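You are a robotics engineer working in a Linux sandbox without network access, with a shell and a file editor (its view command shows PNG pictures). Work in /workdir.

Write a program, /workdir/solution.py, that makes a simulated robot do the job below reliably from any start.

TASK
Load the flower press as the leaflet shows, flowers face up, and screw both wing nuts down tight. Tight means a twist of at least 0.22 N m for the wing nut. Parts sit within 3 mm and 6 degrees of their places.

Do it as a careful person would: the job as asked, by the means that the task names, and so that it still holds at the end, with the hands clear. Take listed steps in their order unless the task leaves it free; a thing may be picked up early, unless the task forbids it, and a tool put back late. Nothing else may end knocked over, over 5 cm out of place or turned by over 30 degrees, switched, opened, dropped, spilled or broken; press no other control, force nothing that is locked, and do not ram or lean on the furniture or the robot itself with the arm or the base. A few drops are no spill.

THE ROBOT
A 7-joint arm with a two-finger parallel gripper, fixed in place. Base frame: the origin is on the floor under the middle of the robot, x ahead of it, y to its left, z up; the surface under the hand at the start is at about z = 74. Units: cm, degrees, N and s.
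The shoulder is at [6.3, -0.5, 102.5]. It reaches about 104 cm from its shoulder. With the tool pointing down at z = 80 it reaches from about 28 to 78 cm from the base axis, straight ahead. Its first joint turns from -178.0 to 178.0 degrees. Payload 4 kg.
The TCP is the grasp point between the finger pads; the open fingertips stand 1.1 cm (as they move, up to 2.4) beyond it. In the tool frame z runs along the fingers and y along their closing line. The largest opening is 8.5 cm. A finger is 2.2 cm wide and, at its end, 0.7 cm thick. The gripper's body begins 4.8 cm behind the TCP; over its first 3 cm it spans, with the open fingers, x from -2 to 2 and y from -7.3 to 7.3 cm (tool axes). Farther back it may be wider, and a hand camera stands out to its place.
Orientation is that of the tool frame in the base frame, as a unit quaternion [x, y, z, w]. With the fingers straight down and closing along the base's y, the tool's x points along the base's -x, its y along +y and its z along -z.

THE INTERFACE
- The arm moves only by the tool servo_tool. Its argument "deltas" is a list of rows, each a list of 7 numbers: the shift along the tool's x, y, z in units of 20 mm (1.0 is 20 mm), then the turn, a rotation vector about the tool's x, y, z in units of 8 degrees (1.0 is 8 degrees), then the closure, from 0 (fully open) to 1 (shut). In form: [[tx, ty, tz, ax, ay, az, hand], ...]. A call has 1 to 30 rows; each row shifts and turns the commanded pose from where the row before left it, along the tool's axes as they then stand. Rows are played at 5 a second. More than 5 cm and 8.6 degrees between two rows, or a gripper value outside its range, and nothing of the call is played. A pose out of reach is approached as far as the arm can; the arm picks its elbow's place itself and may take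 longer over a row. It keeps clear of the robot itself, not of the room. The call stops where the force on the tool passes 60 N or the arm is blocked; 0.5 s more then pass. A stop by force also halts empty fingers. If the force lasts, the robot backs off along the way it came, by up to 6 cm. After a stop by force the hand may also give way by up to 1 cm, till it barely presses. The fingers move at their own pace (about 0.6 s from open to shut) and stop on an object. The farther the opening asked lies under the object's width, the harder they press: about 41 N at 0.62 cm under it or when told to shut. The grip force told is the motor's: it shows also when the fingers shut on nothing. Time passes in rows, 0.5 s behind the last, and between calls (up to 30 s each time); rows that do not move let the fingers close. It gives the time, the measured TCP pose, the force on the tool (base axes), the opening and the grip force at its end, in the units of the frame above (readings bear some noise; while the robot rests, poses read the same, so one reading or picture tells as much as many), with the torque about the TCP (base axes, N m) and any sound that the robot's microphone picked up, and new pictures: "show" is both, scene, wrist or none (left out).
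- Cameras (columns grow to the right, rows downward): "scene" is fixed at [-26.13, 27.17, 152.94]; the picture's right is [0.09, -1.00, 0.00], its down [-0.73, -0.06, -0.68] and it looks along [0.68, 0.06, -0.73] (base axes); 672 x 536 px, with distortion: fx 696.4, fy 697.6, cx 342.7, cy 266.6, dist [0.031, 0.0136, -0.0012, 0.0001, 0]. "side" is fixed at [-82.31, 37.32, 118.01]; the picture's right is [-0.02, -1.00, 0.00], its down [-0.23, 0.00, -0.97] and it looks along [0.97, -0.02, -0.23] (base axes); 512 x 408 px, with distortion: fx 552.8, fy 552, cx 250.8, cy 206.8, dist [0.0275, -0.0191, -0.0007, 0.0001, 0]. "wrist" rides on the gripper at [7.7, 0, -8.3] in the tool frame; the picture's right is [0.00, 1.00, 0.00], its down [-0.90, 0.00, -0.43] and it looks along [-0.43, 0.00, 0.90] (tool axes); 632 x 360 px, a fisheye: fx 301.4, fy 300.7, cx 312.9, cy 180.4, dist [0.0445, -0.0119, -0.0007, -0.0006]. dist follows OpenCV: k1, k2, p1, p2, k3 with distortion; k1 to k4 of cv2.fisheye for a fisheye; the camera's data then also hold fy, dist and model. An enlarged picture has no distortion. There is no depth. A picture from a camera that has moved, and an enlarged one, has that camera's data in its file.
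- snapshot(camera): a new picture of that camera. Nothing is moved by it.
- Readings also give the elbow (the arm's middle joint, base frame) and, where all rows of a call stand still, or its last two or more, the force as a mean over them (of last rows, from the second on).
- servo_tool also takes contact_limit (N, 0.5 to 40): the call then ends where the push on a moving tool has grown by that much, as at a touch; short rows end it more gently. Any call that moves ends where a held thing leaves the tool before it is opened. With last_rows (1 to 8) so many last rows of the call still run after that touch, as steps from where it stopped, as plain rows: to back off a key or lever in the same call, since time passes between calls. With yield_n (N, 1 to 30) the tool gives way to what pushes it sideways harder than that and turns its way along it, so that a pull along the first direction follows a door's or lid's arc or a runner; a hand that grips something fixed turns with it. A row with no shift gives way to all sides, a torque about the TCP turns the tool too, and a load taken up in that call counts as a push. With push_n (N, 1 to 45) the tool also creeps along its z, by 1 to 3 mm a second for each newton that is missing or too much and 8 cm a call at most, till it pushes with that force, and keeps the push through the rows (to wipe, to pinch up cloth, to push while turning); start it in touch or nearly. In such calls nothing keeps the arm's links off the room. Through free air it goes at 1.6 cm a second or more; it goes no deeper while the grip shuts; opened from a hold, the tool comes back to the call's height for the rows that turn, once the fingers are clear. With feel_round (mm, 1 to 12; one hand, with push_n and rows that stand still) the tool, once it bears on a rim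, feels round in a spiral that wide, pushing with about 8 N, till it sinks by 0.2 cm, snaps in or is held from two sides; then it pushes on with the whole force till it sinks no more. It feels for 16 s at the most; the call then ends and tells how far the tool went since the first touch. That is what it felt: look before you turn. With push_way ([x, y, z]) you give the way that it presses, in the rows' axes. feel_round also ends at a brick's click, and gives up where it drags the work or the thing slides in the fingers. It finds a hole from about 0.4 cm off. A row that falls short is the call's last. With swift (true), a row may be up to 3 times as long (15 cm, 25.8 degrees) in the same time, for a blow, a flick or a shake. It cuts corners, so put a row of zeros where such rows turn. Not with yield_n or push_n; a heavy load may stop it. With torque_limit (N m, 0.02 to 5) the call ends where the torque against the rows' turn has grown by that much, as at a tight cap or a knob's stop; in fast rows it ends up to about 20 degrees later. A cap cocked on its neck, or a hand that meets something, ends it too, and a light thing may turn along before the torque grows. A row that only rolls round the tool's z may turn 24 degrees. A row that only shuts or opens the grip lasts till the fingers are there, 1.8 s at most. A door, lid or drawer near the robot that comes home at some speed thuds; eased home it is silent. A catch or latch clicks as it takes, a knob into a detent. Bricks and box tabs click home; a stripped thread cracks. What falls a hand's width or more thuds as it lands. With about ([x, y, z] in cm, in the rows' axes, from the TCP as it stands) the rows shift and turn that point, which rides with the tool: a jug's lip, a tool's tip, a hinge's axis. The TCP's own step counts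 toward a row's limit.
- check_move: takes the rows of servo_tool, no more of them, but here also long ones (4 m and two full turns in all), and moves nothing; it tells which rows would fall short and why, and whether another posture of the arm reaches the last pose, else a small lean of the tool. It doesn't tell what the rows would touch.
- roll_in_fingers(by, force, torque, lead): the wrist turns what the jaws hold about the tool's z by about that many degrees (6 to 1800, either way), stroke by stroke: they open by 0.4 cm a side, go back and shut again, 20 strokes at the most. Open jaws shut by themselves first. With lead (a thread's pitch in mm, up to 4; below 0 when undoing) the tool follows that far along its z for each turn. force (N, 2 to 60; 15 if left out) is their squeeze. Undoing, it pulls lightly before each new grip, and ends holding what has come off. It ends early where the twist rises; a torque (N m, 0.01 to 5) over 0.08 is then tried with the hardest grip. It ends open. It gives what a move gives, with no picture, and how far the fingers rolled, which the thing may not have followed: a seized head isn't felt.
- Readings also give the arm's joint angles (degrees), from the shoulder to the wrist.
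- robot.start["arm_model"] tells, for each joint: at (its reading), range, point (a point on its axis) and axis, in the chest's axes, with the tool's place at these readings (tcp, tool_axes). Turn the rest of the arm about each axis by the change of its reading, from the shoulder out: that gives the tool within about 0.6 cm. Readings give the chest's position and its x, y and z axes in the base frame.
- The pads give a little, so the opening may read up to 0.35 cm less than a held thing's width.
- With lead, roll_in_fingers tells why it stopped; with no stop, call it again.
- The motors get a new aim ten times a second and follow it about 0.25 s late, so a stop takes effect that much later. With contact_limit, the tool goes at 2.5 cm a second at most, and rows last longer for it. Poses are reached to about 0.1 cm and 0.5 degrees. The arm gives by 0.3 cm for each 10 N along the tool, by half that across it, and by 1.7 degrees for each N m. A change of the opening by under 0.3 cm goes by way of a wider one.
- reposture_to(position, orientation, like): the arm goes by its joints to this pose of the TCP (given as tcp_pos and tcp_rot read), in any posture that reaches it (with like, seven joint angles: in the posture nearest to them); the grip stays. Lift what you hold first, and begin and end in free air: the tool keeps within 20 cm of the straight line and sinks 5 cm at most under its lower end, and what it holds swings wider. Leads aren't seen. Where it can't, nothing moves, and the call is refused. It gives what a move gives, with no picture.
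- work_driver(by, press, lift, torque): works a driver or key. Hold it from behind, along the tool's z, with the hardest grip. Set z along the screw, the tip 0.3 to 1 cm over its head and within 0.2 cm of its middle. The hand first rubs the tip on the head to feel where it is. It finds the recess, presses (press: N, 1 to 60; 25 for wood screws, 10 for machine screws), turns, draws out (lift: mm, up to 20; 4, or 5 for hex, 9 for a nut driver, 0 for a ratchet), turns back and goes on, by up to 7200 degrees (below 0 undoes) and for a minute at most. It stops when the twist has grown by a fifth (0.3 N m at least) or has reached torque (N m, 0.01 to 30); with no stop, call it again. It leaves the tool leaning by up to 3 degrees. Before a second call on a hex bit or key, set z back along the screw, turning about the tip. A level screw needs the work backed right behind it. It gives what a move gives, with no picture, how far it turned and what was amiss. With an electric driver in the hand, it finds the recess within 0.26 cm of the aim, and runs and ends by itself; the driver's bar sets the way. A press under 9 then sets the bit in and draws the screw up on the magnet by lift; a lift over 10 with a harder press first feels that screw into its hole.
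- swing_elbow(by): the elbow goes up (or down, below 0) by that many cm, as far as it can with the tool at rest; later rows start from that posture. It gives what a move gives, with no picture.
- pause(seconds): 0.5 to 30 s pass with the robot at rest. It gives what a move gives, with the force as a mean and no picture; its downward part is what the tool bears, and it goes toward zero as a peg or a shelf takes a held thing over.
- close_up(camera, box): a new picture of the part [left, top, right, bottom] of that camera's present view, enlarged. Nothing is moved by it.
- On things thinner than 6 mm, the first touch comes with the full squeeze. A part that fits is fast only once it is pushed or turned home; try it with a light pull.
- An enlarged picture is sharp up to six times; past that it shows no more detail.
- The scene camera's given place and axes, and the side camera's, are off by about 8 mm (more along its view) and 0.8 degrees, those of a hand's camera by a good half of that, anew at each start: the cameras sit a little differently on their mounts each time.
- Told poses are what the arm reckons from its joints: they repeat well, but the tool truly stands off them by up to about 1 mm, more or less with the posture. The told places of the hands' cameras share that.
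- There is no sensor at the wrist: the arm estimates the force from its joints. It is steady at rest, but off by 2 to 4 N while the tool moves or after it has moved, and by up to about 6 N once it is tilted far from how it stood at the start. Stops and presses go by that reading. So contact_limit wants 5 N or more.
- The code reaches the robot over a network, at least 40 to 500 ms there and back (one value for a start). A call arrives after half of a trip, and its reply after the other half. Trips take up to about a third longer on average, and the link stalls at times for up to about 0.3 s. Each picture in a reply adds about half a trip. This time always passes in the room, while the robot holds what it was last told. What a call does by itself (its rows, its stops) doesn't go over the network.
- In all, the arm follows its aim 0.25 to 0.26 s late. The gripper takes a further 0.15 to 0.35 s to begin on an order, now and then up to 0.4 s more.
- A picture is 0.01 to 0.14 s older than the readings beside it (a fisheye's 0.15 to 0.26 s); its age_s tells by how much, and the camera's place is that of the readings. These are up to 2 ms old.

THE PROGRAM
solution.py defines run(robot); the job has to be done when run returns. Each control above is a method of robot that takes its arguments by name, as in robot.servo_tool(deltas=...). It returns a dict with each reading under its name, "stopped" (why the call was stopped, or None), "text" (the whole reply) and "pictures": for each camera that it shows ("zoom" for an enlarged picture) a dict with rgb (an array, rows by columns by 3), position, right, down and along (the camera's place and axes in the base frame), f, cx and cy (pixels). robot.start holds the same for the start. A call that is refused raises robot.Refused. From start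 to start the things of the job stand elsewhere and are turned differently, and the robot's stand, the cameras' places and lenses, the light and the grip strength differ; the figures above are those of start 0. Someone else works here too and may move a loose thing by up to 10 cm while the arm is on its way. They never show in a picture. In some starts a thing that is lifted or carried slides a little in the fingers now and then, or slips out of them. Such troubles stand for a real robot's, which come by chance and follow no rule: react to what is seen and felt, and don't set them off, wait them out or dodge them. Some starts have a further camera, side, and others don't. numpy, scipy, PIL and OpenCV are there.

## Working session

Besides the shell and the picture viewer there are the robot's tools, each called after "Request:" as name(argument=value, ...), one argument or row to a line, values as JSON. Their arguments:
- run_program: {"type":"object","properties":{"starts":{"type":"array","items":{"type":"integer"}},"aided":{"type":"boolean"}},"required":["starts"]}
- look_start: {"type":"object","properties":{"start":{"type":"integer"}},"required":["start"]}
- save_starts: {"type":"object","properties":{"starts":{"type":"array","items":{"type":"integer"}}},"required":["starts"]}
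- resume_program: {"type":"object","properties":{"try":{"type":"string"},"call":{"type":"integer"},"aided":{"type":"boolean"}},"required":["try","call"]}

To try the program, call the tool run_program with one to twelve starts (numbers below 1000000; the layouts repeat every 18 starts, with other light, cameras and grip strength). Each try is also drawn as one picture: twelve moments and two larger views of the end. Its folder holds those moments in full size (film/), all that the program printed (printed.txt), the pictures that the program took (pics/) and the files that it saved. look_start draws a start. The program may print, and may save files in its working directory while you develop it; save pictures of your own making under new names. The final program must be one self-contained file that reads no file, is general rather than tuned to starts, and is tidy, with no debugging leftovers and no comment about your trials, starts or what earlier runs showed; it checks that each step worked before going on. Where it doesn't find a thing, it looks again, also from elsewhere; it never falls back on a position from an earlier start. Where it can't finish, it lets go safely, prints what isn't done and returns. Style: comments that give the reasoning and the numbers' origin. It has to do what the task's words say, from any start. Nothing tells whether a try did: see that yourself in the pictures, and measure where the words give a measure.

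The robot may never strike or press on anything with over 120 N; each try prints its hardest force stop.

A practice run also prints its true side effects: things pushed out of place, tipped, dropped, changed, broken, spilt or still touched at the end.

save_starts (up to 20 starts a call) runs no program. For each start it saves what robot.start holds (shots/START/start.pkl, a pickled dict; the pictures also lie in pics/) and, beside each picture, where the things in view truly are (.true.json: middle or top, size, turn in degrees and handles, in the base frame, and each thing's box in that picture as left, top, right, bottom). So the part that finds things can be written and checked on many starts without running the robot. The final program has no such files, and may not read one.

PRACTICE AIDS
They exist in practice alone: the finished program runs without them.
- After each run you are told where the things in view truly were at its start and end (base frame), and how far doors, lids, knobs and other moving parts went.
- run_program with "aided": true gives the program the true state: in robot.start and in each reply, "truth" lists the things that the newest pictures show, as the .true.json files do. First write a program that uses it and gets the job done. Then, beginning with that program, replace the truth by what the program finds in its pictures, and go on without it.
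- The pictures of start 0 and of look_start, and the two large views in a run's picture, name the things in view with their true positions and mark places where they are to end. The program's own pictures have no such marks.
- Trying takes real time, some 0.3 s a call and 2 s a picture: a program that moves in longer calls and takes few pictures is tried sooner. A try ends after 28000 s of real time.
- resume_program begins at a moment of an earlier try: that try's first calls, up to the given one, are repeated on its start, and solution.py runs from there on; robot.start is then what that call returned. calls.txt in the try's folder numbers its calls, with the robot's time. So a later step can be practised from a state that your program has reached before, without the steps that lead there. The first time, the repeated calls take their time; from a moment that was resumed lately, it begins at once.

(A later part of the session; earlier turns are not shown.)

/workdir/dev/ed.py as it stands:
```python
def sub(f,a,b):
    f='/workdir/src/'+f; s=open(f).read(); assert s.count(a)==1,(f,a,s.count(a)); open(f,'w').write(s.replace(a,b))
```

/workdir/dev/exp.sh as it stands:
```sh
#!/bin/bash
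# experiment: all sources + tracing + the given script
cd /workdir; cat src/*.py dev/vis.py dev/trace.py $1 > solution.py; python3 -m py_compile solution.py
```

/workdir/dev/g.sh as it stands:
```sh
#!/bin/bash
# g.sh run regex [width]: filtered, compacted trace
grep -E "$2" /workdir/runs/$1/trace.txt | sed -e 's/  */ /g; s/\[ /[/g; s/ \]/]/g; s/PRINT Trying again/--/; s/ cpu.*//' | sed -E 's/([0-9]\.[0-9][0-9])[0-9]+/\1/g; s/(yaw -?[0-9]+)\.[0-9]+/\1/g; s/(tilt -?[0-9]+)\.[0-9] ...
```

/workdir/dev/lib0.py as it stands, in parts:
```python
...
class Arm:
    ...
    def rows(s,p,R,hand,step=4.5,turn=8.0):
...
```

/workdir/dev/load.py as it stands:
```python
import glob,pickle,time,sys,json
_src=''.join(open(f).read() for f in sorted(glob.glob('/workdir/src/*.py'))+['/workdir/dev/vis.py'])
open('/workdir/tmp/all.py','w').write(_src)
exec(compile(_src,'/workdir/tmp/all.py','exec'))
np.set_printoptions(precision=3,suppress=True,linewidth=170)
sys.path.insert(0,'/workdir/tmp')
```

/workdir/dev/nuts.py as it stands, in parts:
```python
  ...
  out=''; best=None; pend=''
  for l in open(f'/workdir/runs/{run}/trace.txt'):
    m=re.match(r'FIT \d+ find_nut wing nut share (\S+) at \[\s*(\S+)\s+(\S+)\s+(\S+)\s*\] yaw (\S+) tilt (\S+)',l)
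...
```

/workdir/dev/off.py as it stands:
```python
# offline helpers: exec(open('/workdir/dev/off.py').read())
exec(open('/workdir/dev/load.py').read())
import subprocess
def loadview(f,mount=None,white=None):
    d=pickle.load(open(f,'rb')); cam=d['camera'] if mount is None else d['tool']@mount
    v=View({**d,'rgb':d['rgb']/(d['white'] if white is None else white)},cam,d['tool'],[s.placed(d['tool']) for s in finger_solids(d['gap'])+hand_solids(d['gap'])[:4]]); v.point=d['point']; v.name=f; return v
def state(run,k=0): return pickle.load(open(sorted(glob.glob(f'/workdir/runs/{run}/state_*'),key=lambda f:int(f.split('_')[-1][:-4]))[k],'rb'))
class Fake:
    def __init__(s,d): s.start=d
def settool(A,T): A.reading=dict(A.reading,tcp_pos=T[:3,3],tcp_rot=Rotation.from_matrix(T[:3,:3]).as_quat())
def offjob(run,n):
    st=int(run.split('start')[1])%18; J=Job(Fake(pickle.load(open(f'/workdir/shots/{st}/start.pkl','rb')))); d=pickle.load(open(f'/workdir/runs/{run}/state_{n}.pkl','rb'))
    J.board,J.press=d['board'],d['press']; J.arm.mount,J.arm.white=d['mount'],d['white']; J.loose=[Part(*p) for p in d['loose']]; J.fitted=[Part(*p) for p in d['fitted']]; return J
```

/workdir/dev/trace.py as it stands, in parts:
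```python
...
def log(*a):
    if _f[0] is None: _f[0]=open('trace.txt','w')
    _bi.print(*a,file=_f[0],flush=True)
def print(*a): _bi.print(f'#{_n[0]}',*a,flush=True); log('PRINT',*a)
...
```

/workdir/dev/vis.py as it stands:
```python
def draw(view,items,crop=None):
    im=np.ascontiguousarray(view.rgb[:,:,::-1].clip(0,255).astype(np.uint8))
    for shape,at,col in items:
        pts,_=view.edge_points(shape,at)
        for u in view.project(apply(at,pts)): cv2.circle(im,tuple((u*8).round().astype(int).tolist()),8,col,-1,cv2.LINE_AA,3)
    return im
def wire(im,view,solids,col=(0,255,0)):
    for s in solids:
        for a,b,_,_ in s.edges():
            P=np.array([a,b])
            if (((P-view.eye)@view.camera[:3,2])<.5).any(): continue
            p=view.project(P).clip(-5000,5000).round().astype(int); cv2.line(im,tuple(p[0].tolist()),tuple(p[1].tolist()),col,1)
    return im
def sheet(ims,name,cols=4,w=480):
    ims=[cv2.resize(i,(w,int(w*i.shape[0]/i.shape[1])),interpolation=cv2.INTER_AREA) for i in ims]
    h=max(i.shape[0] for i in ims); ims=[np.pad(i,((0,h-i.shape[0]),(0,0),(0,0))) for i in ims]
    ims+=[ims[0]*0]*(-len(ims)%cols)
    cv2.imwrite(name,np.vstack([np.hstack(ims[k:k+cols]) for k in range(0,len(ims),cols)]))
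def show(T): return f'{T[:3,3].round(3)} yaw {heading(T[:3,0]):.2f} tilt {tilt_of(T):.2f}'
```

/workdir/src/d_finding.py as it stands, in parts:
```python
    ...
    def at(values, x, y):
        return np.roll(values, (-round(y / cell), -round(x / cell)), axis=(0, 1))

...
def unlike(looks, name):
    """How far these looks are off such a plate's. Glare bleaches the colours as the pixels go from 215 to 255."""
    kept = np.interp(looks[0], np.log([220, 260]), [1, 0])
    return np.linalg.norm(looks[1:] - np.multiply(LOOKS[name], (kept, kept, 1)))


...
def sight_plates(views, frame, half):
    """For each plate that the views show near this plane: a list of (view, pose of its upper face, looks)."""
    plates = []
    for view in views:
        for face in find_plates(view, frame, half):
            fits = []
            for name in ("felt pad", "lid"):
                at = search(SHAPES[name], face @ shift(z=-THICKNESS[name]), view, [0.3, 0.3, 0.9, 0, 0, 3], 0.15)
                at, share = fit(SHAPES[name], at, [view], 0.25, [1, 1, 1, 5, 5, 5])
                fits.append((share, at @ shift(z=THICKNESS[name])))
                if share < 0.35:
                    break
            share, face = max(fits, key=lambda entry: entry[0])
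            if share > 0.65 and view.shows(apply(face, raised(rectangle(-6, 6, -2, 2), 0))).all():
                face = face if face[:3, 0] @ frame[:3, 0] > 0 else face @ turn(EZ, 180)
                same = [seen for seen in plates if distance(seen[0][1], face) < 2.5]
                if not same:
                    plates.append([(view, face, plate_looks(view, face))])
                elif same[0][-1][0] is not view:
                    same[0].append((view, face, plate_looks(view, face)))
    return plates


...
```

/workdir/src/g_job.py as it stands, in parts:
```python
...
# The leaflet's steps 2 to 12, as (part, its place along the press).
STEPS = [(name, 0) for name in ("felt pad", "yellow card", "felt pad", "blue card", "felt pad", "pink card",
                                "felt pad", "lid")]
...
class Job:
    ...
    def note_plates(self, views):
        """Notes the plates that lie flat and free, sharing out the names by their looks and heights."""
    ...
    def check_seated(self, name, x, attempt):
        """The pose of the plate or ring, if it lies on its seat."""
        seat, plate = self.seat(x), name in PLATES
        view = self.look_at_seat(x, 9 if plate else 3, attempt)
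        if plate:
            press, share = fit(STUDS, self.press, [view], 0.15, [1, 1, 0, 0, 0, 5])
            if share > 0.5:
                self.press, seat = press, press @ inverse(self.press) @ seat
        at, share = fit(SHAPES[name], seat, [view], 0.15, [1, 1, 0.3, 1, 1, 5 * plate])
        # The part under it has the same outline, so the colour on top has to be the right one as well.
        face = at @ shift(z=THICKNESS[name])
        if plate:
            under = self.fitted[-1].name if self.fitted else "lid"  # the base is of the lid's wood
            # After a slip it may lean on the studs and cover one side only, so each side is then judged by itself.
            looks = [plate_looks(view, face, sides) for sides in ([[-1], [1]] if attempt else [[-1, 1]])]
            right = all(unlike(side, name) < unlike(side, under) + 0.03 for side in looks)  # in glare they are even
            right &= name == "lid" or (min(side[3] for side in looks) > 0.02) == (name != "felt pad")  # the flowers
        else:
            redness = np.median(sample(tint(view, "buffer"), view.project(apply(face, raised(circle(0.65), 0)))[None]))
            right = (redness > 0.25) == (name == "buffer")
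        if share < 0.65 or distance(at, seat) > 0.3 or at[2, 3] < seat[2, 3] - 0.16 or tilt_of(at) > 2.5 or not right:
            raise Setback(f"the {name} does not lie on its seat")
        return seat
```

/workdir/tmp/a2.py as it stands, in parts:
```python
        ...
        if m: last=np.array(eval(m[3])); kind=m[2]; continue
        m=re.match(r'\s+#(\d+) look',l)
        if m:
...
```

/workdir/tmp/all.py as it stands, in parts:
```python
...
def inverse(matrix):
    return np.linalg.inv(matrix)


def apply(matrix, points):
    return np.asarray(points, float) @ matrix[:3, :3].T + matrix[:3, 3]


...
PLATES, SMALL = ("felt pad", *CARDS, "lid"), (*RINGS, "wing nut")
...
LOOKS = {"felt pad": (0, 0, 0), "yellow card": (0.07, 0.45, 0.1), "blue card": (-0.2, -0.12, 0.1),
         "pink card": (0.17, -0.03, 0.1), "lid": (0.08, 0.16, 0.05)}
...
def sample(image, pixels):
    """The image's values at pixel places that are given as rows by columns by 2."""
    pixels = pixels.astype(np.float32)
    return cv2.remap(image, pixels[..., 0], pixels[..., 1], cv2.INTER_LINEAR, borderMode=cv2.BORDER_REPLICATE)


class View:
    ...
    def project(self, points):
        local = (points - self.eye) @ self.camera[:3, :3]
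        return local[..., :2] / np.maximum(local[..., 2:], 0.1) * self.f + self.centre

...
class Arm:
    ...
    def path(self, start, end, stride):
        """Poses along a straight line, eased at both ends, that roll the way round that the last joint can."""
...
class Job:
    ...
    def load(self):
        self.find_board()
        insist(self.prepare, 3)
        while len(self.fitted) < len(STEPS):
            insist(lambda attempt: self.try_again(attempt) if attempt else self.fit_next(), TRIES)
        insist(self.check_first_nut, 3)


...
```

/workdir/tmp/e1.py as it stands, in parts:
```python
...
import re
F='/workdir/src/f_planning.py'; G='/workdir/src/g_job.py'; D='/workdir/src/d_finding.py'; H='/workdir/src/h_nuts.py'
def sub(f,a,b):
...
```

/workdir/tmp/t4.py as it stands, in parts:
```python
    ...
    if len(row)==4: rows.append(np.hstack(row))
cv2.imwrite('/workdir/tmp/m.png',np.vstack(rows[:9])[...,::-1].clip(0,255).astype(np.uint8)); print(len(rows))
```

```bash
cd /workdir && cat > tmp/t10.py <<'E'
exec(open('/workdir/dev/load.py').read())
import re
order=[n for n,_ in STEPS]; rows=[]
for f in sorted(glob.glob('/workdir/runs/0*/trace.txt')):
    name=None; prev='lid'
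    for l in open(f):
        m=re.match(r'>> check_seated (felt pad|\w+ card|lid|buffer|washer) \S+ (\d)',l)
        if m: name=m.group(1); continue
        if l.startswith('LOOKS') and name in PLATES:
            v=np.array(l[7:l.index(']')].split(),float)
            if len(v)==4: rows.append((f.split('/')[3],name,v))
print(len(rows))
for name in PLATES:
    unders=['felt pad'] if name!='felt pad' else ['lid','yellow card','blue card','pink card']
    R=[(r,v) for r,n,v in rows if n==name and (name=='lid' or (v[3]>0.02)==(name!='felt pad'))]
    for u in unders:
        old=np.array([np.linalg.norm(v[1:]-LOOKS[u])-np.linalg.norm(v[1:]-LOOKS[name]) for r,v in R])
        new=np.array([unlike(v,u)+0.03-unlike(v,name) for r,v in R])
        print(name,u,len(R),'old rej',(old<=0).sum(),'new rej',(new<=0).sum(),'differ:',[(R[i][0],R[i][1].round(2).tolist(),round(old[i],2),round(new[i],2)) for i in np.flatnonzero((old>0)!=(new>0))][:8],'min acc',np.sort(new[new>0])[:3].round(2))
E
python3 tmp/t10.py
cat > tmp/t7.py <<'E'
exec(open('/workdir/dev/off.py').read())
run=sys.argv[1]
ns=sorted(int(f.split('_')[-1][:-4]) for f in glob.glob(f'/workdir/runs/{run}/state_*')); J=offjob(run,ns[0])
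views=[loadview(f,J.arm.mount,J.arm.white) for f in sorted(glob.glob(f'/workdir/runs/{run}/views/*'))[:7]]
J.loose=[]; J.fitted=[]; J.note_plates(views)
print(run,sorted((apply(inverse(J.board),p.at[:3,3]).round(1).tolist(),p.name) for p in J.loose))
E
for r in 059_start15 015_start26 019_start3 053_start0; do echo $r; done | xargs -P2 -I{} sh -c 'OMP_NUM_THREADS=1 python3 tmp/t7.py {} 2>&1 | tail -3'
```

```text
483
felt pad lid 164 old rej 4 new rej 4 differ: [] min acc [0.13 0.13 0.16]
felt pad yellow card 164 old rej 4 new rej 4 differ: [] min acc [0.4  0.41 0.44]
felt pad blue card 164 old rej 0 new rej 0 differ: [] min acc [0.24 0.25 0.25]
felt pad pink card 164 old rej 0 new rej 0 differ: [] min acc [0.04 0.05 0.05]
yellow card felt pad 48 old rej 4 new rej 3 differ: [('018_start19', [5.1, -0.0, 0.2, 0.1], np.float64(-0.03), np.float64(0.0))] min acc [0.   0.45 0.47]
blue card felt pad 56 old rej 12 new rej 11 differ: [('021_start2', [4.73, -0.11, 0.0, 0.1], np.float64(-0.01), np.float64(0.02))] min acc [0.02 0.19 0.21]
pink card felt pad 47 old rej 7 new rej 7 differ: [] min acc [0.05 0.05 0.07]
lid felt pad 46 old rej 11 new rej 11 differ: [] min acc [0.21 0.21 0.21]
059_start15 [([-22.4, -17.8, 0.7], 'felt pad'), ([-22.4, -9.8, 0.8], 'felt pad'), ([-22.4, -1.9, 0.8], 'felt pad'), ([-22.4, 6.1, 0.8], 'felt pad'), ([22.5, -17.8, 0.8], 'blue card'), ([22.5, -9.8, 0.8], 'yellow card'), ([22.5, -1.9, 0.8], 'pink card'), ([22.5, 6.2, 0.7], 'lid')]
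015_start26 [([-22.5, -17.8, 0.8], 'felt pad'), ([-22.5, -9.8, 0.8], 'felt pad'), ([-22.5, -1.8, 0.8], 'felt pad'), ([-22.5, 6.2, 0.8], 'felt pad'), ([22.5, -17.8, 0.8], 'blue card'), ([22.5, -9.8, 0.9], 'yellow card'), ([22.5, -1.8, 0.8], 'pink card'), ([22.5, 6.2, 0.8], 'lid')]
019_start3 [([-22.5, -17.8, 0.7], 'felt pad'), ([-22.5, -9.8, 0.8], 'felt pad'), ([-22.5, -1.8, 0.8], 'felt pad'), ([-22.5, 6.2, 0.8], 'felt pad'), ([22.5, -17.8, 0.8], 'blue card'), ([22.5, -9.8, 0.8], 'yellow card'), ([22.5, -1.8, 0.8], 'pink card'), ([22.5, 6.2, 0.8], 'lid')]
053_start0 [([-22.5, -17.9, 0.8], 'felt pad'), ([-22.5, -9.9, 0.8], 'felt pad'), ([-22.5, -1.9, 0.8], 'felt pad'), ([-22.5, 6.1, 0.8], 'felt pad'), ([22.5, -17.9, 0.8], 'blue card'), ([22.5, -9.9, 0.8], 'yellow card'), ([22.5, -1.9, 0.8], 'pink card'), ([22.5, 6.1, 0.8], 'lid')]
```

```bash
cd /workdir && python3 - <<'E'
import sys; sys.path.insert(0,'/workdir/dev')
from ed import sub
sub('g_job.py','''            right = all(unlike(side, name) < unlike(side, under) + 0.03 for side in looks)  # in glare they are even
            right &= name == "lid" or (min(side[3] for side in looks) > 0.02) == (name != "felt pad")  # the flowers
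''','''            # Glare that leaves no colour, at 240 and over, still spares the flowers.
            right = all(side[0] > np.log(245) or unlike(side, name) < unlike(side, under) for side in looks)
            right &= name == "lid" or (min(side[3] for side in looks) > 0.02) == (name != "felt pad")
''')
E
awk 'length>120{print FILENAME": "FNR}' src/*.py; dev/exp.sh
```

```text
(no output)
```

Request:
run_program(
  starts=[15,120,121,122,123,124,125,126,127,128,129,130],
)

```text
start 15: the program ran to its end; ended at 985 s after 538 calls; force stops 0; side effects: none; picture: runs/060_start15/film.png
truly, at the start (base frame, cm): felt pad middle [17.8, 39.0, 76.2], turned -45.0 degrees; yellow flower card middle [55.3, 12.9, 76.1], turned -45.0 degrees; felt pad middle [23.5, 44.7, 76.2], turned -45.0 degrees; blue flower card middle [49.6, 7.2, 76.1], turned -45.0 degrees; felt pad middle [29.1, 50.3, 76.2], turned -45.0 degrees; pink flower card middle [61.0, 18.5, 76.1], turned -45.0 degrees; felt pad middle [34.8, 56.0, 76.2], turned -45.0 degrees; press lid middle [66.6, 24.2, 76.5], turned -45.0 degrees; rubber buffer middle [57.7, 36.9, 75.6], turned -85.0 degrees; washer middle [37.6, 31.0, 76.2], turned 135.0 degrees; rubber buffer middle [43.6, 49.2, 75.6], turned -168.0 degrees; washer middle [41.6, 27.0, 76.2], turned 135.0 degrees; wing nut middle [27.7, 25.9, 76.1], turned 144.0 degrees; wing nut middle [32.2, 28.0, 76.1], turned 78.0 degrees; press base middle [46.3, 35.7, 78.5], turned -45.0 degrees; press board middle [49.9, 39.2, 75.1], turned -45.0 degrees
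truly, at the end (base frame, cm): felt pad middle [46.2, 35.8, 78.9], turned -45.0 degrees; yellow flower card middle [46.2, 35.8, 77.1], turned -45.0 degrees; felt pad middle [46.3, 35.8, 78.2], turned -45.0 degrees; blue flower card middle [46.2, 35.8, 77.8], turned -45.0 degrees; felt pad middle [46.3, 35.8, 76.8], turned -44.0 degrees; pink flower card middle [46.2, 35.8, 78.5], turned -45.0 degrees; felt pad middle [46.3, 35.7, 77.5], turned -45.0 degrees; press lid middle [46.2, 35.8, 79.6], turned -45.0 degrees; rubber buffer middle [50.5, 31.7, 80.5], turned -80.0 degrees; washer middle [42.1, 39.9, 81.0], turned 137.0 degrees; rubber buffer middle [42.1, 39.9, 80.5], turned -178.0 degrees; washer middle [50.5, 31.7, 81.0], turned 147.0 degrees; wing nut middle [50.5, 31.6, 82.0], turned -152.0 degrees; wing nut middle [42.1, 39.9, 82.0], turned -144.0 degrees; press base middle [46.3, 35.8, 78.5], turned -45.0 degrees; press board middle [49.8, 39.3, 75.1], turned -45.0 degrees
#537 The press is loaded and both wing nuts are tight.
#538 end cpu 132

start 120: the program ran to its end; ended at 992 s after 514 calls; force stops 0; side effects: none; picture: runs/060_start120/film.png
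truly, at the start (base frame, cm): felt pad middle [14.3, 42.6, 76.2], turned -45.0 degrees; yellow flower card middle [51.8, 16.4, 76.1], turned -45.0 degrees; felt pad middle [19.9, 48.2, 76.2], turned -45.0 degrees; blue flower card middle [46.1, 10.7, 76.1], turned -45.0 degrees; felt pad middle [25.6, 53.9, 76.2], turned -45.0 degrees; pink flower card middle [57.4, 22.1, 76.1], turned -45.0 degrees; felt pad middle [31.3, 59.5, 76.2], turned -45.0 degrees; press lid middle [63.1, 27.7, 76.5], turned -45.0 degrees; rubber buffer middle [33.0, 69.1, 75.6], turned 77.0 degrees; washer middle [34.1, 34.5, 76.2], turned 135.0 degrees; rubber buffer middle [70.2, 32.5, 75.6], turned -132.0 degrees; washer middle [38.0, 30.5, 76.2], turned 135.0 degrees; wing nut middle [49.7, 41.4, 76.1], turned 173.0 degrees; wing nut middle [28.9, 23.4, 76.1], turned -15.0 degrees; press base middle [42.8, 39.2, 78.5], turned -45.0 degrees; press board middle [46.3, 42.8, 75.1], turned -45.0 degrees
truly, at the end (base frame, cm): felt pad middle [42.8, 39.3, 78.9], turned -44.0 degrees; yellow flower card middle [42.8, 39.3, 77.1], turned -44.0 degrees; felt pad middle [42.7, 39.3, 78.2], turned -44.0 degrees; blue flower card middle [42.8, 39.3, 77.8], turned -44.0 degrees; felt pad middle [42.8, 39.2, 76.8], turned -44.0 degrees; pink flower card middle [42.8, 39.3, 78.5], turned -44.0 degrees; felt pad middle [42.7, 39.3, 77.5], turned -44.0 degrees; press lid middle [42.8, 39.3, 79.6], turned -44.0 degrees; rubber buffer middle [38.5, 43.4, 80.5], turned 74.0 degrees; washer middle [38.6, 43.4, 81.0], turned 140.0 degrees; rubber buffer middle [47.0, 35.2, 80.5], turned -135.0 degrees; washer middle [47.0, 35.2, 81.0], turned 135.0 degrees; wing nut middle [38.6, 43.4, 82.0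], turned -130.0 degrees; wing nut middle [47.0, 35.2, 82.0], turned 123.0 degrees; press base middle [42.8, 39.3, 78.5], turned -44.0 degrees; press board middle [46.3, 42.8, 75.1], turned -45.0 degrees
#513 The press is loaded and both wing nuts are tight.
#514 end cpu 138

start 121: the program ran to its end; ended at 1018 s after 531 calls; force stops 0; side effects: none; picture: runs/060_start121/film.png
truly, at the start (base frame, cm): felt pad middle [24.9, 46.1, 76.2], turned -45.0 degrees; yellow flower card middle [62.4, 19.9, 76.1], turned -45.0 degrees; felt pad middle [30.5, 51.8, 76.2], turned -45.0 degrees; blue flower card middle [56.7, 14.3, 76.1], turned -45.0 degrees; felt pad middle [36.2, 57.4, 76.2], turned -45.0 degrees; pink flower card middle [68.0, 25.6, 76.1], turned -45.0 degrees; felt pad middle [41.9, 63.1, 76.2], turned -45.0 degrees; press lid middle [73.7, 31.3, 76.5], turned -45.0 degrees; rubber buffer middle [46.7, 27.5, 75.6], turned 99.0 degrees; washer middle [44.7, 38.0, 76.2], turned 135.0 degrees; rubber buffer middle [80.5, 35.0, 75.6], turned 118.0 degrees; washer middle [48.6, 34.1, 76.2], turned 135.0 degrees; wing nut middle [58.4, 49.8, 76.1], turned 63.0 degrees; wing nut middle [41.3, 22.5, 75.1], turned 22.0 degrees; press base middle [53.4, 42.8, 78.5], turned -45.0 degrees; press board middle [56.9, 46.3, 75.1], turned -45.0 degrees
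truly, at the end (base frame, cm): felt pad middle [53.4, 42.9, 78.9], turned -45.0 degrees; yellow flower card middle [53.4, 42.8, 77.1], turned -45.0 degrees; felt pad middle [53.4, 42.8, 78.2], turned -45.0 degrees; blue flower card middle [53.4, 42.8, 77.8], turned -45.0 degrees; felt pad middle [53.3, 42.8, 76.8], turned -44.0 degrees; pink flower card middle [53.4, 42.9, 78.5], turned -45.0 degrees; felt pad middle [53.4, 42.8, 77.5], turned -45.0 degrees; press lid middle [53.3, 42.8, 79.6], turned -45.0 degrees; rubber buffer middle [49.2, 47.0, 80.5], turned 101.0 degrees; washer middle [49.2, 46.9, 81.0], turned 124.0 degrees; rubber buffer middle [57.6, 38.7, 80.5], turned 118.0 degrees; washer middle [57.6, 38.7, 81.0], turned 128.0 degrees; wing nut middle [49.2, 47.0, 82.0], turned 132.0 degrees; wing nut middle [57.6, 38.7, 82.0], turned 35.0 degrees; press base middle [53.4, 42.8, 78.5], turned -45.0 degrees; press board middle [56.9, 46.3, 75.1], turned -45.0 degrees
#201 Trying again: the arm stopped short (stopped in row 18: the held thing left the tool; the commanded pose is now the measured one).
#530 The press is loaded and both wing nuts are tight.
#531 end cpu 156

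start 122: the program ran to its end; ended at 986 s after 536 calls; force stops 0; side effects: none; picture: runs/060_start122/film.png
truly, at the start (base frame, cm): felt pad middle [21.4, 35.5, 76.2], turned -45.0 degrees; yellow flower card middle [58.8, 9.3, 76.1], turned -45.0 degrees; felt pad middle [27.0, 41.2, 76.2], turned -45.0 degrees; blue flower card middle [53.2, 3.7, 76.1], turned -45.0 degrees; felt pad middle [32.7, 46.8, 76.2], turned -45.0 degrees; pink flower card middle [64.5, 15.0, 76.1], turned -45.0 degrees; felt pad middle [38.3, 52.5, 76.2], turned -45.0 degrees; press lid middle [70.1, 20.6, 76.5], turned -45.0 degrees; rubber buffer middle [40.7, 32.1, 75.6], turned 109.0 degrees; washer middle [41.2, 27.4, 76.2], turned 135.0 degrees; rubber buffer middle [46.0, 45.3, 75.6], turned 48.0 degrees; washer middle [45.1, 23.5, 76.2], turned 135.0 degrees; wing nut middle [48.9, 21.1, 76.1], turned -57.0 degrees; wing nut middle [38.5, 24.5, 76.1], turned -14.0 degrees
truly, at the end (base frame, cm): felt pad middle [50.0, 32.2, 78.9], turned -45.0 degrees; yellow flower card middle [50.0, 32.2, 77.1], turned -45.0 degrees; felt pad middle [50.0, 32.2, 78.2], turned -45.0 degrees; blue flower card middle [50.0, 32.2, 77.8], turned -45.0 degrees; felt pad middle [50.0, 32.2, 76.8], turned -45.0 degrees; pink flower card middle [50.0, 32.2, 78.5], turned -45.0 degrees; felt pad middle [50.0, 32.2, 77.5], turned -46.0 degrees; press lid middle [50.0, 32.3, 79.6], turned -45.0 degrees; rubber buffer middle [45.8, 36.4, 80.5], turned 104.0 degrees; washer middle [45.8, 36.4, 81.0], turned 122.0 degrees; rubber buffer middle [54.1, 28.1, 80.5], turned 39.0 degrees; washer middle [54.1, 28.1, 81.0], turned 146.0 degrees; wing nut middle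 [54.1, 28.0, 82.0], turned -79.0 degrees; wing nut middle [45.7, 36.4, 82.0], turned 108.0 degrees; press base middle [49.9, 32.2, 78.5], turned -45.0 degrees; press board middle [53.4, 35.7, 75.1], turned -45.0 degrees
#535 The press is loaded and both wing nuts are tight.
#536 end cpu 135

start 123: the program ran to its end; ended at 1111 s after 549 calls; force stops 0; side effects: none; picture: runs/060_start123/film.png
truly, at the start (base frame, cm): felt pad middle [17.8, 39.0, 76.2], turned -45.0 degrees; yellow flower card middle [55.3, 12.9, 76.1], turned -45.0 degrees; felt pad middle [23.5, 44.7, 76.2], turned -45.0 degrees; blue flower card middle [49.6, 7.2, 76.1], turned -45.0 degrees; felt pad middle [29.1, 50.3, 76.2], turned -45.0 degrees; pink flower card middle [61.0, 18.5, 76.1], turned -45.0 degrees; felt pad middle [34.8, 56.0, 76.2], turned -45.0 degrees; press lid middle [66.6, 24.2, 76.5], turned -45.0 degrees; rubber buffer middle [57.7, 36.9, 75.6], turned -85.0 degrees; washer middle [37.6, 31.0, 76.2], turned 135.0 degrees; rubber buffer middle [43.6, 49.2, 75.6], turned -168.0 degrees; washer middle [41.6, 27.0, 76.2], turned 135.0 degrees; wing nut middle [27.7, 25.9, 76.1], turned 144.0 degrees; wing nut middle [32.2, 28.0, 76.1], turned 78.0 degrees; press base middle [46.3, 35.7, 78.5], turned -45.0 degrees
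truly, at the end (base frame, cm): felt pad middle [46.3, 35.7, 78.9], turned -45.0 degrees; yellow flower card middle [46.3, 35.7, 77.1], turned -44.0 degrees; felt pad middle [46.4, 35.7, 78.2], turned -44.0 degrees; blue flower card middle [46.4, 35.7, 77.8], turned -44.0 degrees; felt pad middle [46.4, 35.7, 76.8], turned -45.0 degrees; pink flower card middle [46.4, 35.7, 78.5], turned -45.0 degrees; felt pad middle [46.3, 35.7, 77.5], turned -44.0 degrees; press lid middle [46.4, 35.8, 79.6], turned -45.0 degrees; rubber buffer middle [50.6, 31.6, 80.5], turned -83.0 degrees; washer middle [42.1, 39.9, 81.0], turned 130.0 degrees; rubber buffer middle [42.2, 39.8, 80.5], turned -170.0 degrees; washer middle [50.6, 31.6, 81.0], turned 130.0 degrees; wing nut middle [50.5, 31.6, 82.0], turned -159.0 degrees; wing nut middle [42.2, 39.9, 82.0], turned -149.0 degrees; press base middle [46.3, 35.7, 78.5], turned -45.0 degrees; press board middle [49.9, 39.2, 75.1], turned -45.0 degrees
#121 Trying again: the blue card has slipped from the fingers.
#548 The press is loaded and both wing nuts are tight.
#549 end cpu 156

start 124: the program ran to its end; ended at 1093 s after 546 calls; force stops 0; side effects: none; picture: runs/060_start124/film.png
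truly, at the start (base frame, cm): felt pad middle [21.4, 35.5, 76.2], turned -45.0 degrees; yellow flower card middle [58.8, 9.3, 76.1], turned -45.0 degrees; felt pad middle [27.0, 41.2, 76.2], turned -45.0 degrees; blue flower card middle [53.2, 3.7, 76.1], turned -45.0 degrees; felt pad middle [32.7, 46.8, 76.2], turned -45.0 degrees; pink flower card middle [64.5, 15.0, 76.1], turned -45.0 degrees; felt pad middle [38.3, 52.5, 76.2], turned -45.0 degrees; press lid middle [70.1, 20.6, 76.5], turned -45.0 degrees; rubber buffer middle [62.9, 31.6, 75.6], turned -62.0 degrees; washer middle [41.2, 27.4, 76.2], turned 135.0 degrees; rubber buffer middle [41.3, 33.2, 75.6], turned 0.0 degrees; washer middle [45.1, 23.5, 76.2], turned 135.0 degrees; wing nut middle [50.6, 15.1, 76.1], turned 35.0 degrees; wing nut middle [59.4, 23.6, 76.1], turned 54.0 degrees; press base middle [49.9, 32.2, 78.5], turned -45.0 degrees; press board middle [53.4, 35.7, 75.1], turned -45.0 degrees
truly, at the end (base frame, cm): felt pad middle [49.9, 32.3, 78.9], turned -44.0 degrees; yellow flower card middle [49.9, 32.3, 77.1], turned -45.0 degrees; felt pad middle [49.8, 32.3, 78.2], turned -44.0 degrees; blue flower card middle [49.9, 32.3, 77.8], turned -44.0 degrees; felt pad middle [49.8, 32.3, 76.8], turned -45.0 degrees; pink flower card middle [49.9, 32.3, 78.5], turned -44.0 degrees; felt pad middle [49.8, 32.3, 77.5], turned -44.0 degrees; press lid middle [49.9, 32.3, 79.6], turned -44.0 degrees; rubber buffer middle [54.1, 28.1, 80.5], turned -75.0 degrees; washer middle [45.7, 36.4, 81.0], turned 132.0 degrees; rubber buffer middle [45.7, 36.4, 80.5], turned 14.0 degrees; washer middle [54.0, 28.1, 81.0], turned 127.0 degrees; wing nut middle [54.0, 28.1, 82.0], turned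 111.0 degrees; wing nut middle [45.6, 36.4, 82.0], turned -152.0 degrees; press base middle [49.8, 32.2, 78.5], turned -45.0 degrees; press board middle [53.4, 35.7, 75.1], turned -45.0 degrees
#223 Trying again: the arm stopped short (stopped in row 8: the held thing left the tool; the commanded pose is now the measured one).
#545 The press is loaded and both wing nuts are tight.
#546 end cpu 158

start 125: the program ran to its end; ended at 1000 s after 503 calls; force stops 0; side effects: none; picture: runs/060_start125/film.png
truly, at the start (base frame, cm): felt pad middle [28.4, 42.6, 76.2], turned -45.0 degrees; yellow flower card middle [65.9, 16.4, 76.1], turned -45.0 degrees; felt pad middle [34.1, 48.2, 76.2], turned -45.0 degrees; blue flower card middle [60.2, 10.7, 76.1], turned -45.0 degrees; felt pad middle [39.7, 53.9, 76.2], turned -45.0 degrees; pink flower card middle [71.6, 22.1, 76.1], turned -45.0 degrees; felt pad middle [45.4, 59.5, 76.2], turned -45.0 degrees; press lid middle [77.2, 27.7, 76.5], turned -45.0 degrees; rubber buffer middle [56.3, 22.9, 75.6], turned -4.0 degrees; washer middle [48.2, 34.5, 76.2], turned 135.0 degrees; rubber buffer middle [68.7, 36.4, 75.6], turned 100.0 degrees; washer middle [52.2, 30.5, 76.2], turned 135.0 degrees; wing nut middle [38.2, 30.3, 76.1], turned -119.0 degrees; wing nut middle [46.1, 22.1, 76.1], turned 169.0 degrees; press base middle [56.9, 39.2, 78.5], turned -45.0 degrees; press board middle [60.5, 42.8, 75.1], turned -45.0 degrees
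truly, at the end (base frame, cm): felt pad middle [56.9, 39.2, 78.9], turned -45.0 degrees; yellow flower card middle [56.9, 39.3, 77.1], turned -45.0 degrees; felt pad middle [56.9, 39.2, 78.2], turned -45.0 degrees; blue flower card middle [56.9, 39.3, 77.8], turned -45.0 degrees; felt pad middle [56.9, 39.2, 76.8], turned -45.0 degrees; pink flower card middle [56.9, 39.3, 78.5], turned -45.0 degrees; felt pad middle [57.0, 39.3, 77.5], turned -44.0 degrees; press lid middle [56.9, 39.3, 79.6], turned -45.0 degrees; rubber buffer middle [61.2, 35.2, 80.5], turned -10.0 degrees; washer middle [52.8, 43.4, 81.0], turned 159.0 degrees; rubber buffer middle [52.8, 43.4, 80.5], turned 89.0 degrees; washer middle [61.1, 35.1, 81.0], turned 126.0 degrees; wing nut middle [52.8, 43.4, 82.0], turned -66.0 degrees; wing nut middle [61.2, 35.1, 82.0], turned -65.0 degrees; press base middle [57.0, 39.2, 78.5], turned -45.0 degrees; press board middle [60.5, 42.8, 75.1], turned -45.0 degrees
#502 The press is loaded and both wing nuts are tight.
#503 end cpu 128

start 126: the program ran to its end; ended at 1458 s after 632 calls; force stops 0; side effects: none; picture: runs/060_start126/film.png
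truly, at the start (base frame, cm): felt pad middle [17.8, 39.0, 76.2], turned -45.0 degrees; yellow flower card middle [55.3, 12.9, 76.1], turned -45.0 degrees; felt pad middle [23.5, 44.7, 76.2], turned -45.0 degrees; blue flower card middle [49.6, 7.2, 76.1], turned -45.0 degrees; felt pad middle [29.1, 50.3, 76.2], turned -45.0 degrees; pink flower card middle [61.0, 18.5, 76.1], turned -45.0 degrees; felt pad middle [34.8, 56.0, 76.2], turned -45.0 degrees; press lid middle [66.6, 24.2, 76.5], turned -45.0 degrees; rubber buffer middle [23.9, 26.0, 74.9], turned 126.0 degrees; washer middle [37.6, 31.0, 76.2], turned 135.0 degrees; rubber buffer middle [48.9, 22.8, 75.6], turned -49.0 degrees; washer middle [41.6, 27.0, 76.2], turned 135.0 degrees; wing nut middle [34.6, 39.9, 76.1], turned 174.0 degrees; wing nut middle [36.6, 15.7, 76.1], turned -44.0 degrees
truly, at the end (base frame, cm): felt pad middle [46.3, 35.7, 78.9], turned -45.0 degrees; yellow flower card middle [46.3, 35.8, 77.1], turned -45.0 degrees; felt pad middle [46.3, 35.7, 78.2], turned -45.0 degrees; blue flower card middle [46.4, 35.8, 77.8], turned -45.0 degrees; felt pad middle [46.3, 35.8, 76.8], turned -45.0 degrees; pink flower card middle [46.3, 35.8, 78.5], turned -44.0 degrees; felt pad middle [46.3, 35.8, 77.5], turned -45.0 degrees; press lid middle [46.3, 35.8, 79.6], turned -45.0 degrees; rubber buffer middle [50.5, 31.6, 80.5], turned 8.0 degrees; washer middle [42.1, 39.9, 81.0], turned 130.0 degrees; rubber buffer middle [42.1, 39.9, 80.5], turned -45.0 degrees; washer middle [50.5, 31.6, 81.0], turned 135.0 degrees; wing nut middle [42.2, 39.9, 82.0], turned -61.0 degrees; wing nut middle [50.5, 31.6, 82.0], turned -84.0 degrees; press base middle [46.4, 35.7, 78.5], turned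 -45.0 degrees; press board middle [49.9, 39.3, 75.1], turned -45.0 degrees
#157 Trying again: the pink card has slipped from the fingers.
#631 The press is loaded and both wing nuts are tight.
#632 end cpu 161

start 127: the program ran to its end; ended at 995 s after 493 calls; force stops 0; side effects: none; picture: runs/060_start127/film.png
truly, at the start (base frame, cm): felt pad middle [24.9, 39.0, 76.2], turned -45.0 degrees; yellow flower card middle [62.4, 12.9, 76.1], turned -45.0 degrees; felt pad middle [30.5, 44.7, 76.2], turned -45.0 degrees; blue flower card middle [56.7, 7.2, 76.1], turned -45.0 degrees; felt pad middle [36.2, 50.3, 76.2], turned -45.0 degrees; pink flower card middle [68.0, 18.5, 76.1], turned -45.0 degrees; felt pad middle [41.9, 56.0, 76.2], turned -45.0 degrees; press lid middle [73.7, 24.2, 76.5], turned -45.0 degrees; rubber buffer middle [50.7, 45.7, 75.6], turned 125.0 degrees; washer middle [44.7, 31.0, 76.2], turned 135.0 degrees; rubber buffer middle [60.5, 39.0, 75.6], turned -86.0 degrees; washer middle [48.6, 27.0, 76.2], turned 135.0 degrees; wing nut middle [36.2, 30.8, 76.1], turned -176.0 degrees; wing nut middle [73.4, 10.3, 76.1], turned -140.0 degrees; press base middle [53.4, 35.7, 78.5], turned -45.0 degrees; press board middle [56.9, 39.2, 75.1], turned -45.0 degrees
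truly, at the end (base frame, cm): felt pad middle [53.4, 35.7, 78.9], turned -45.0 degrees; yellow flower card middle [53.4, 35.7, 77.1], turned -45.0 degrees; felt pad middle [53.4, 35.8, 78.2], turned -45.0 degrees; blue flower card middle [53.5, 35.8, 77.8], turned -45.0 degrees; felt pad middle [53.5, 35.7, 76.8], turned -45.0 degrees; pink flower card middle [53.4, 35.7, 78.5], turned -45.0 degrees; felt pad middle [53.4, 35.7, 77.5], turned -45.0 degrees; press lid middle [53.5, 35.7, 79.6], turned -45.0 degrees; rubber buffer middle [49.3, 39.9, 80.5], turned 128.0 degrees; washer middle [49.3, 39.9, 81.0], turned 128.0 degrees; rubber buffer middle [57.6, 31.6, 80.5], turned -70.0 degrees; washer middle [57.7, 31.6, 81.0], turned 127.0 degrees; wing nut middle [49.3, 39.9, 82.0], turned -61.0 degrees; wing nut middle [57.6, 31.6, 82.0], turned -72.0 degrees; press base middle [53.4, 35.8, 78.5], turned -45.0 degrees; press board middle [56.9, 39.3, 75.1], turned -45.0 degrees
#492 The press is loaded and both wing nuts are tight.
#493 end cpu 132

start 128: the program ran to its end; ended at 923 s after 503 calls; force stops 0; side effects: none; picture: runs/060_start128/film.png
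truly, at the start (base frame, cm): felt pad middle [21.4, 49.6, 76.2], turned -45.0 degrees; yellow flower card middle [58.8, 23.5, 76.1], turned -45.0 degrees; felt pad middle [27.0, 55.3, 76.2], turned -45.0 degrees; blue flower card middle [53.2, 17.8, 76.1], turned -45.0 degrees; felt pad middle [32.7, 61.0, 76.2], turned -45.0 degrees; pink flower card middle [64.5, 29.1, 76.1], turned -45.0 degrees; felt pad middle [38.3, 66.6, 76.2], turned -45.0 degrees; press lid middle [70.1, 34.8, 76.5], turned -45.0 degrees; rubber buffer middle [29.1, 39.4, 75.6], turned -154.0 degrees; washer middle [41.2, 41.6, 76.2], turned 135.0 degrees; rubber buffer middle [58.8, 37.8, 75.6], turned 142.0 degrees; washer middle [45.1, 37.6, 76.2], turned 135.0 degrees; wing nut middle [35.1, 43.0, 76.1], turned -60.0 degrees; wing nut middle [47.0, 57.7, 76.1], turned 132.0 degrees; press base middle [49.9, 46.3, 78.5], turned -45.0 degrees
truly, at the end (base frame, cm): felt pad middle [49.8, 46.4, 78.9], turned -45.0 degrees; yellow flower card middle [49.8, 46.3, 77.1], turned -45.0 degrees; felt pad middle [49.8, 46.4, 78.2], turned -46.0 degrees; blue flower card middle [49.9, 46.3, 77.8], turned -46.0 degrees; felt pad middle [49.8, 46.4, 76.8], turned -45.0 degrees; pink flower card middle [49.8, 46.3, 78.5], turned -46.0 degrees; felt pad middle [49.8, 46.4, 77.5], turned -45.0 degrees; press lid middle [49.8, 46.3, 79.6], turned -45.0 degrees; rubber buffer middle [54.0, 42.2, 80.5], turned -150.0 degrees; washer middle [45.7, 50.5, 81.0], turned 139.0 degrees; rubber buffer middle [45.7, 50.5, 80.5], turned 130.0 degrees; washer middle [54.0, 42.2, 81.0], turned 140.0 degrees; wing nut middle [54.0, 42.1, 82.0], turned -57.0 degrees; wing nut middle [45.7, 50.5, 82.0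], turned 135.0 degrees; press base middle [49.9, 46.3, 78.5], turned -45.0 degrees; press board middle [53.4, 49.9, 75.1], turned -45.0 degrees
#502 The press is loaded and both wing nuts are tight.
#503 end cpu 131

start 129: the program ran to its end; ended at 1080 s after 576 calls; force stops 0; side effects: none; picture: runs/060_start129/film.png
truly, at the start (base frame, cm): felt pad middle [14.3, 49.6, 76.2], turned -45.0 degrees; yellow flower card middle [51.8, 23.5, 76.1], turned -45.0 degrees; felt pad middle [19.9, 55.3, 76.2], turned -45.0 degrees; blue flower card middle [46.1, 17.8, 76.1], turned -45.0 degrees; felt pad middle [25.6, 61.0, 76.2], turned -45.0 degrees; pink flower card middle [57.4, 29.1, 76.1], turned -45.0 degrees; felt pad middle [31.3, 66.6, 76.2], turned -45.0 degrees; press lid middle [63.1, 34.8, 76.5], turned -45.0 degrees; rubber buffer middle [45.5, 31.6, 75.6], turned -67.0 degrees; washer middle [34.1, 41.6, 76.2], turned 135.0 degrees; rubber buffer middle [31.5, 25.8, 74.4], turned -36.0 degrees; washer middle [38.0, 37.6, 76.2], turned 135.0 degrees; wing nut middle [26.7, 29.9, 74.9], turned -17.0 degrees; wing nut middle [22.1, 34.8, 75.1], turned 25.0 degrees
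truly, at the end (base frame, cm): felt pad middle [42.8, 46.4, 78.9], turned -44.0 degrees; yellow flower card middle [42.8, 46.4, 77.1], turned -45.0 degrees; felt pad middle [42.8, 46.4, 78.2], turned -44.0 degrees; blue flower card middle [42.8, 46.3, 77.8], turned -45.0 degrees; felt pad middle [42.8, 46.4, 76.8], turned -44.0 degrees; pink flower card middle [42.8, 46.4, 78.5], turned -44.0 degrees; felt pad middle [42.8, 46.4, 77.5], turned -45.0 degrees; press lid middle [42.8, 46.4, 79.6], turned -45.0 degrees; rubber buffer middle [38.6, 50.6, 80.5], turned -62.0 degrees; washer middle [38.6, 50.5, 81.0], turned 124.0 degrees; rubber buffer middle [46.9, 42.3, 80.5], turned -41.0 degrees; washer middle [46.9, 42.2, 81.0], turned 148.0 degrees; wing nut middle [38.5, 50.5, 82.0], turned 45.0 degrees; wing nut middle [47.0, 42.2, 82.0], turned 134.0 degrees; press base middle [42.8, 46.4, 78.5], turned -44.0 degrees; press board middle [46.3, 49.9, 75.1], turned -45.0 degrees
#575 The press is loaded and both wing nuts are tight.
#576 end cpu 137

start 130: the program ran to its end; ended at 1188 s after 620 calls; force stops 0; side effects: none; picture: runs/060_start130/film.png
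truly, at the start (base frame, cm): felt pad middle [17.8, 39.0, 76.2], turned -45.0 degrees; yellow flower card middle [55.3, 12.9, 76.1], turned -45.0 degrees; felt pad middle [23.5, 44.7, 76.2], turned -45.0 degrees; blue flower card middle [49.6, 7.2, 76.1], turned -45.0 degrees; felt pad middle [29.1, 50.3, 76.2], turned -45.0 degrees; pink flower card middle [61.0, 18.5, 76.1], turned -45.0 degrees; felt pad middle [34.8, 56.0, 76.2], turned -45.0 degrees; press lid middle [66.6, 24.2, 76.5], turned -45.0 degrees; rubber buffer middle [57.4, 36.6, 75.6], turned -126.0 degrees; washer middle [37.6, 31.0, 76.2], turned 135.0 degrees; rubber buffer middle [52.5, 37.5, 75.6], turned 160.0 degrees; washer middle [41.6, 27.0, 76.2], turned 135.0 degrees; wing nut middle [34.9, 40.6, 76.1], turned -51.0 degrees; wing nut middle [25.6, 27.2, 76.1], turned 89.0 degrees; press base middle [46.3, 35.7, 78.5], turned -45.0 degrees; press board middle [49.9, 39.2, 75.1], turned -45.0 degrees
truly, at the end (base frame, cm): felt pad middle [46.3, 35.7, 78.9], turned -44.0 degrees; yellow flower card middle [46.3, 35.8, 77.1], turned -44.0 degrees; felt pad middle [46.3, 35.8, 78.2], turned -45.0 degrees; blue flower card middle [46.3, 35.8, 77.8], turned -45.0 degrees; felt pad middle [46.3, 35.8, 76.8], turned -44.0 degrees; pink flower card middle [46.3, 35.8, 78.5], turned -45.0 degrees; felt pad middle [46.3, 35.8, 77.5], turned -45.0 degrees; press lid middle [46.3, 35.8, 79.6], turned -45.0 degrees; rubber buffer middle [50.5, 31.6, 80.5], turned -122.0 degrees; washer middle [42.2, 39.9, 81.0], turned 120.0 degrees; rubber buffer middle [42.2, 39.9, 80.5], turned 157.0 degrees; washer middle [50.5, 31.7, 81.0], turned 142.0 degrees; wing nut middle [42.2, 39.9, 82.0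], turned -57.0 degrees; wing nut middle [50.5, 31.6, 82.0], turned 111.0 degrees; press base middle [46.3, 35.8, 78.5], turned -45.0 degrees; press board middle [49.9, 39.2, 75.1], turned -45.0 degrees
#54 Trying again: the arm stopped short (stopped in row 12: the held thing left the tool; the commanded pose is now the measured one).
#253 Trying again: the arm stopped short (stopped in row 8: the held thing left the tool; the commanded pose is now the measured one).
#316 Trying again: the arm stopped short (stopped in row 7: the held thing left the tool; the commanded pose is now the measured one).
#619 The press is loaded and both wing nuts are tight.
#620 end cpu 177
```

```bash
cd /workdir && cp -r src tmp/src_060; cat > dev/cards.py <<'E'
# cards.py run... : montage of the last seat view of each card and the lid, turned into the board frame -> tmp/m.png
exec(open('/workdir/dev/off.py').read())
import re
rows=[]
for run in sys.argv[1:]:
    last={}; name=None
    for l in open(f'/workdir/runs/{run}/trace.txt'):
        m=re.match(r'>> (\w+) ?(\w+ card|lid)?',l)
        if m: name=m.group(2) if m.group(1)=='check_seated' else None
        m=re.match(r'\s+#(\d+) look',l)
        if m and name: last[name]=int(m.group(1))
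    d=state(run,-1); ims=[]
    for k,name in enumerate(('yellow card','blue card','pink card','lid')):
        if name not in last: ims.append(np.zeros((140,360,3),np.uint8)); continue
        v=loadview(f'/workdir/runs/{run}/views/{last[name]:04d}.pkl')
        xs,ys=np.meshgrid(np.arange(-9,9,.05),np.arange(3.5,-3.5,-.05))
        im=sample(v.rgb,v.project(apply(d['press'],np.dstack([xs,ys,0*xs+[2.07,2.74,3.41,4.8][k]])))).clip(0,255).astype(np.uint8)[:,:,::-1].copy()
        cv2.putText(im,run[9:],(4,14),0,.5,(0,0,0)); ims.append(im)
    rows.append(np.hstack(ims))
cv2.imwrite('/workdir/tmp/m.png',np.vstack(rows))
E
python3 dev/cards.py 060_start15 060_start121 060_start123 060_start124 060_start126 060_start130; for s in 121 124 126 130; do echo == $s; dev/g.sh 060_start$s '>> (fit_next|try_again|note_fallen|shove|turn_over|lay_down|check_seated)|PRINT|!!' 130 | grep -B3 -A6 PRINT | cut -c1-110 | head -50; done
```

```text
== 121
>> check_seated washer 5.9 0
>> fit_next
>> fit_next
PRINT The press is loaded and both wing nuts are tight.
PRINT end
== 124
>> check_seated washer 5.9 0
>> fit_next
>> fit_next
PRINT The press is loaded and both wing nuts are tight.
PRINT end
== 126
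>> check_seated washer 5.9 0
>> fit_next
>> fit_next
PRINT The press is loaded and both wing nuts are tight.
PRINT end
== 130
>> check_seated washer 5.9 0
>> fit_next
>> fit_next
PRINT The press is loaded and both wing nuts are tight.
PRINT end
```

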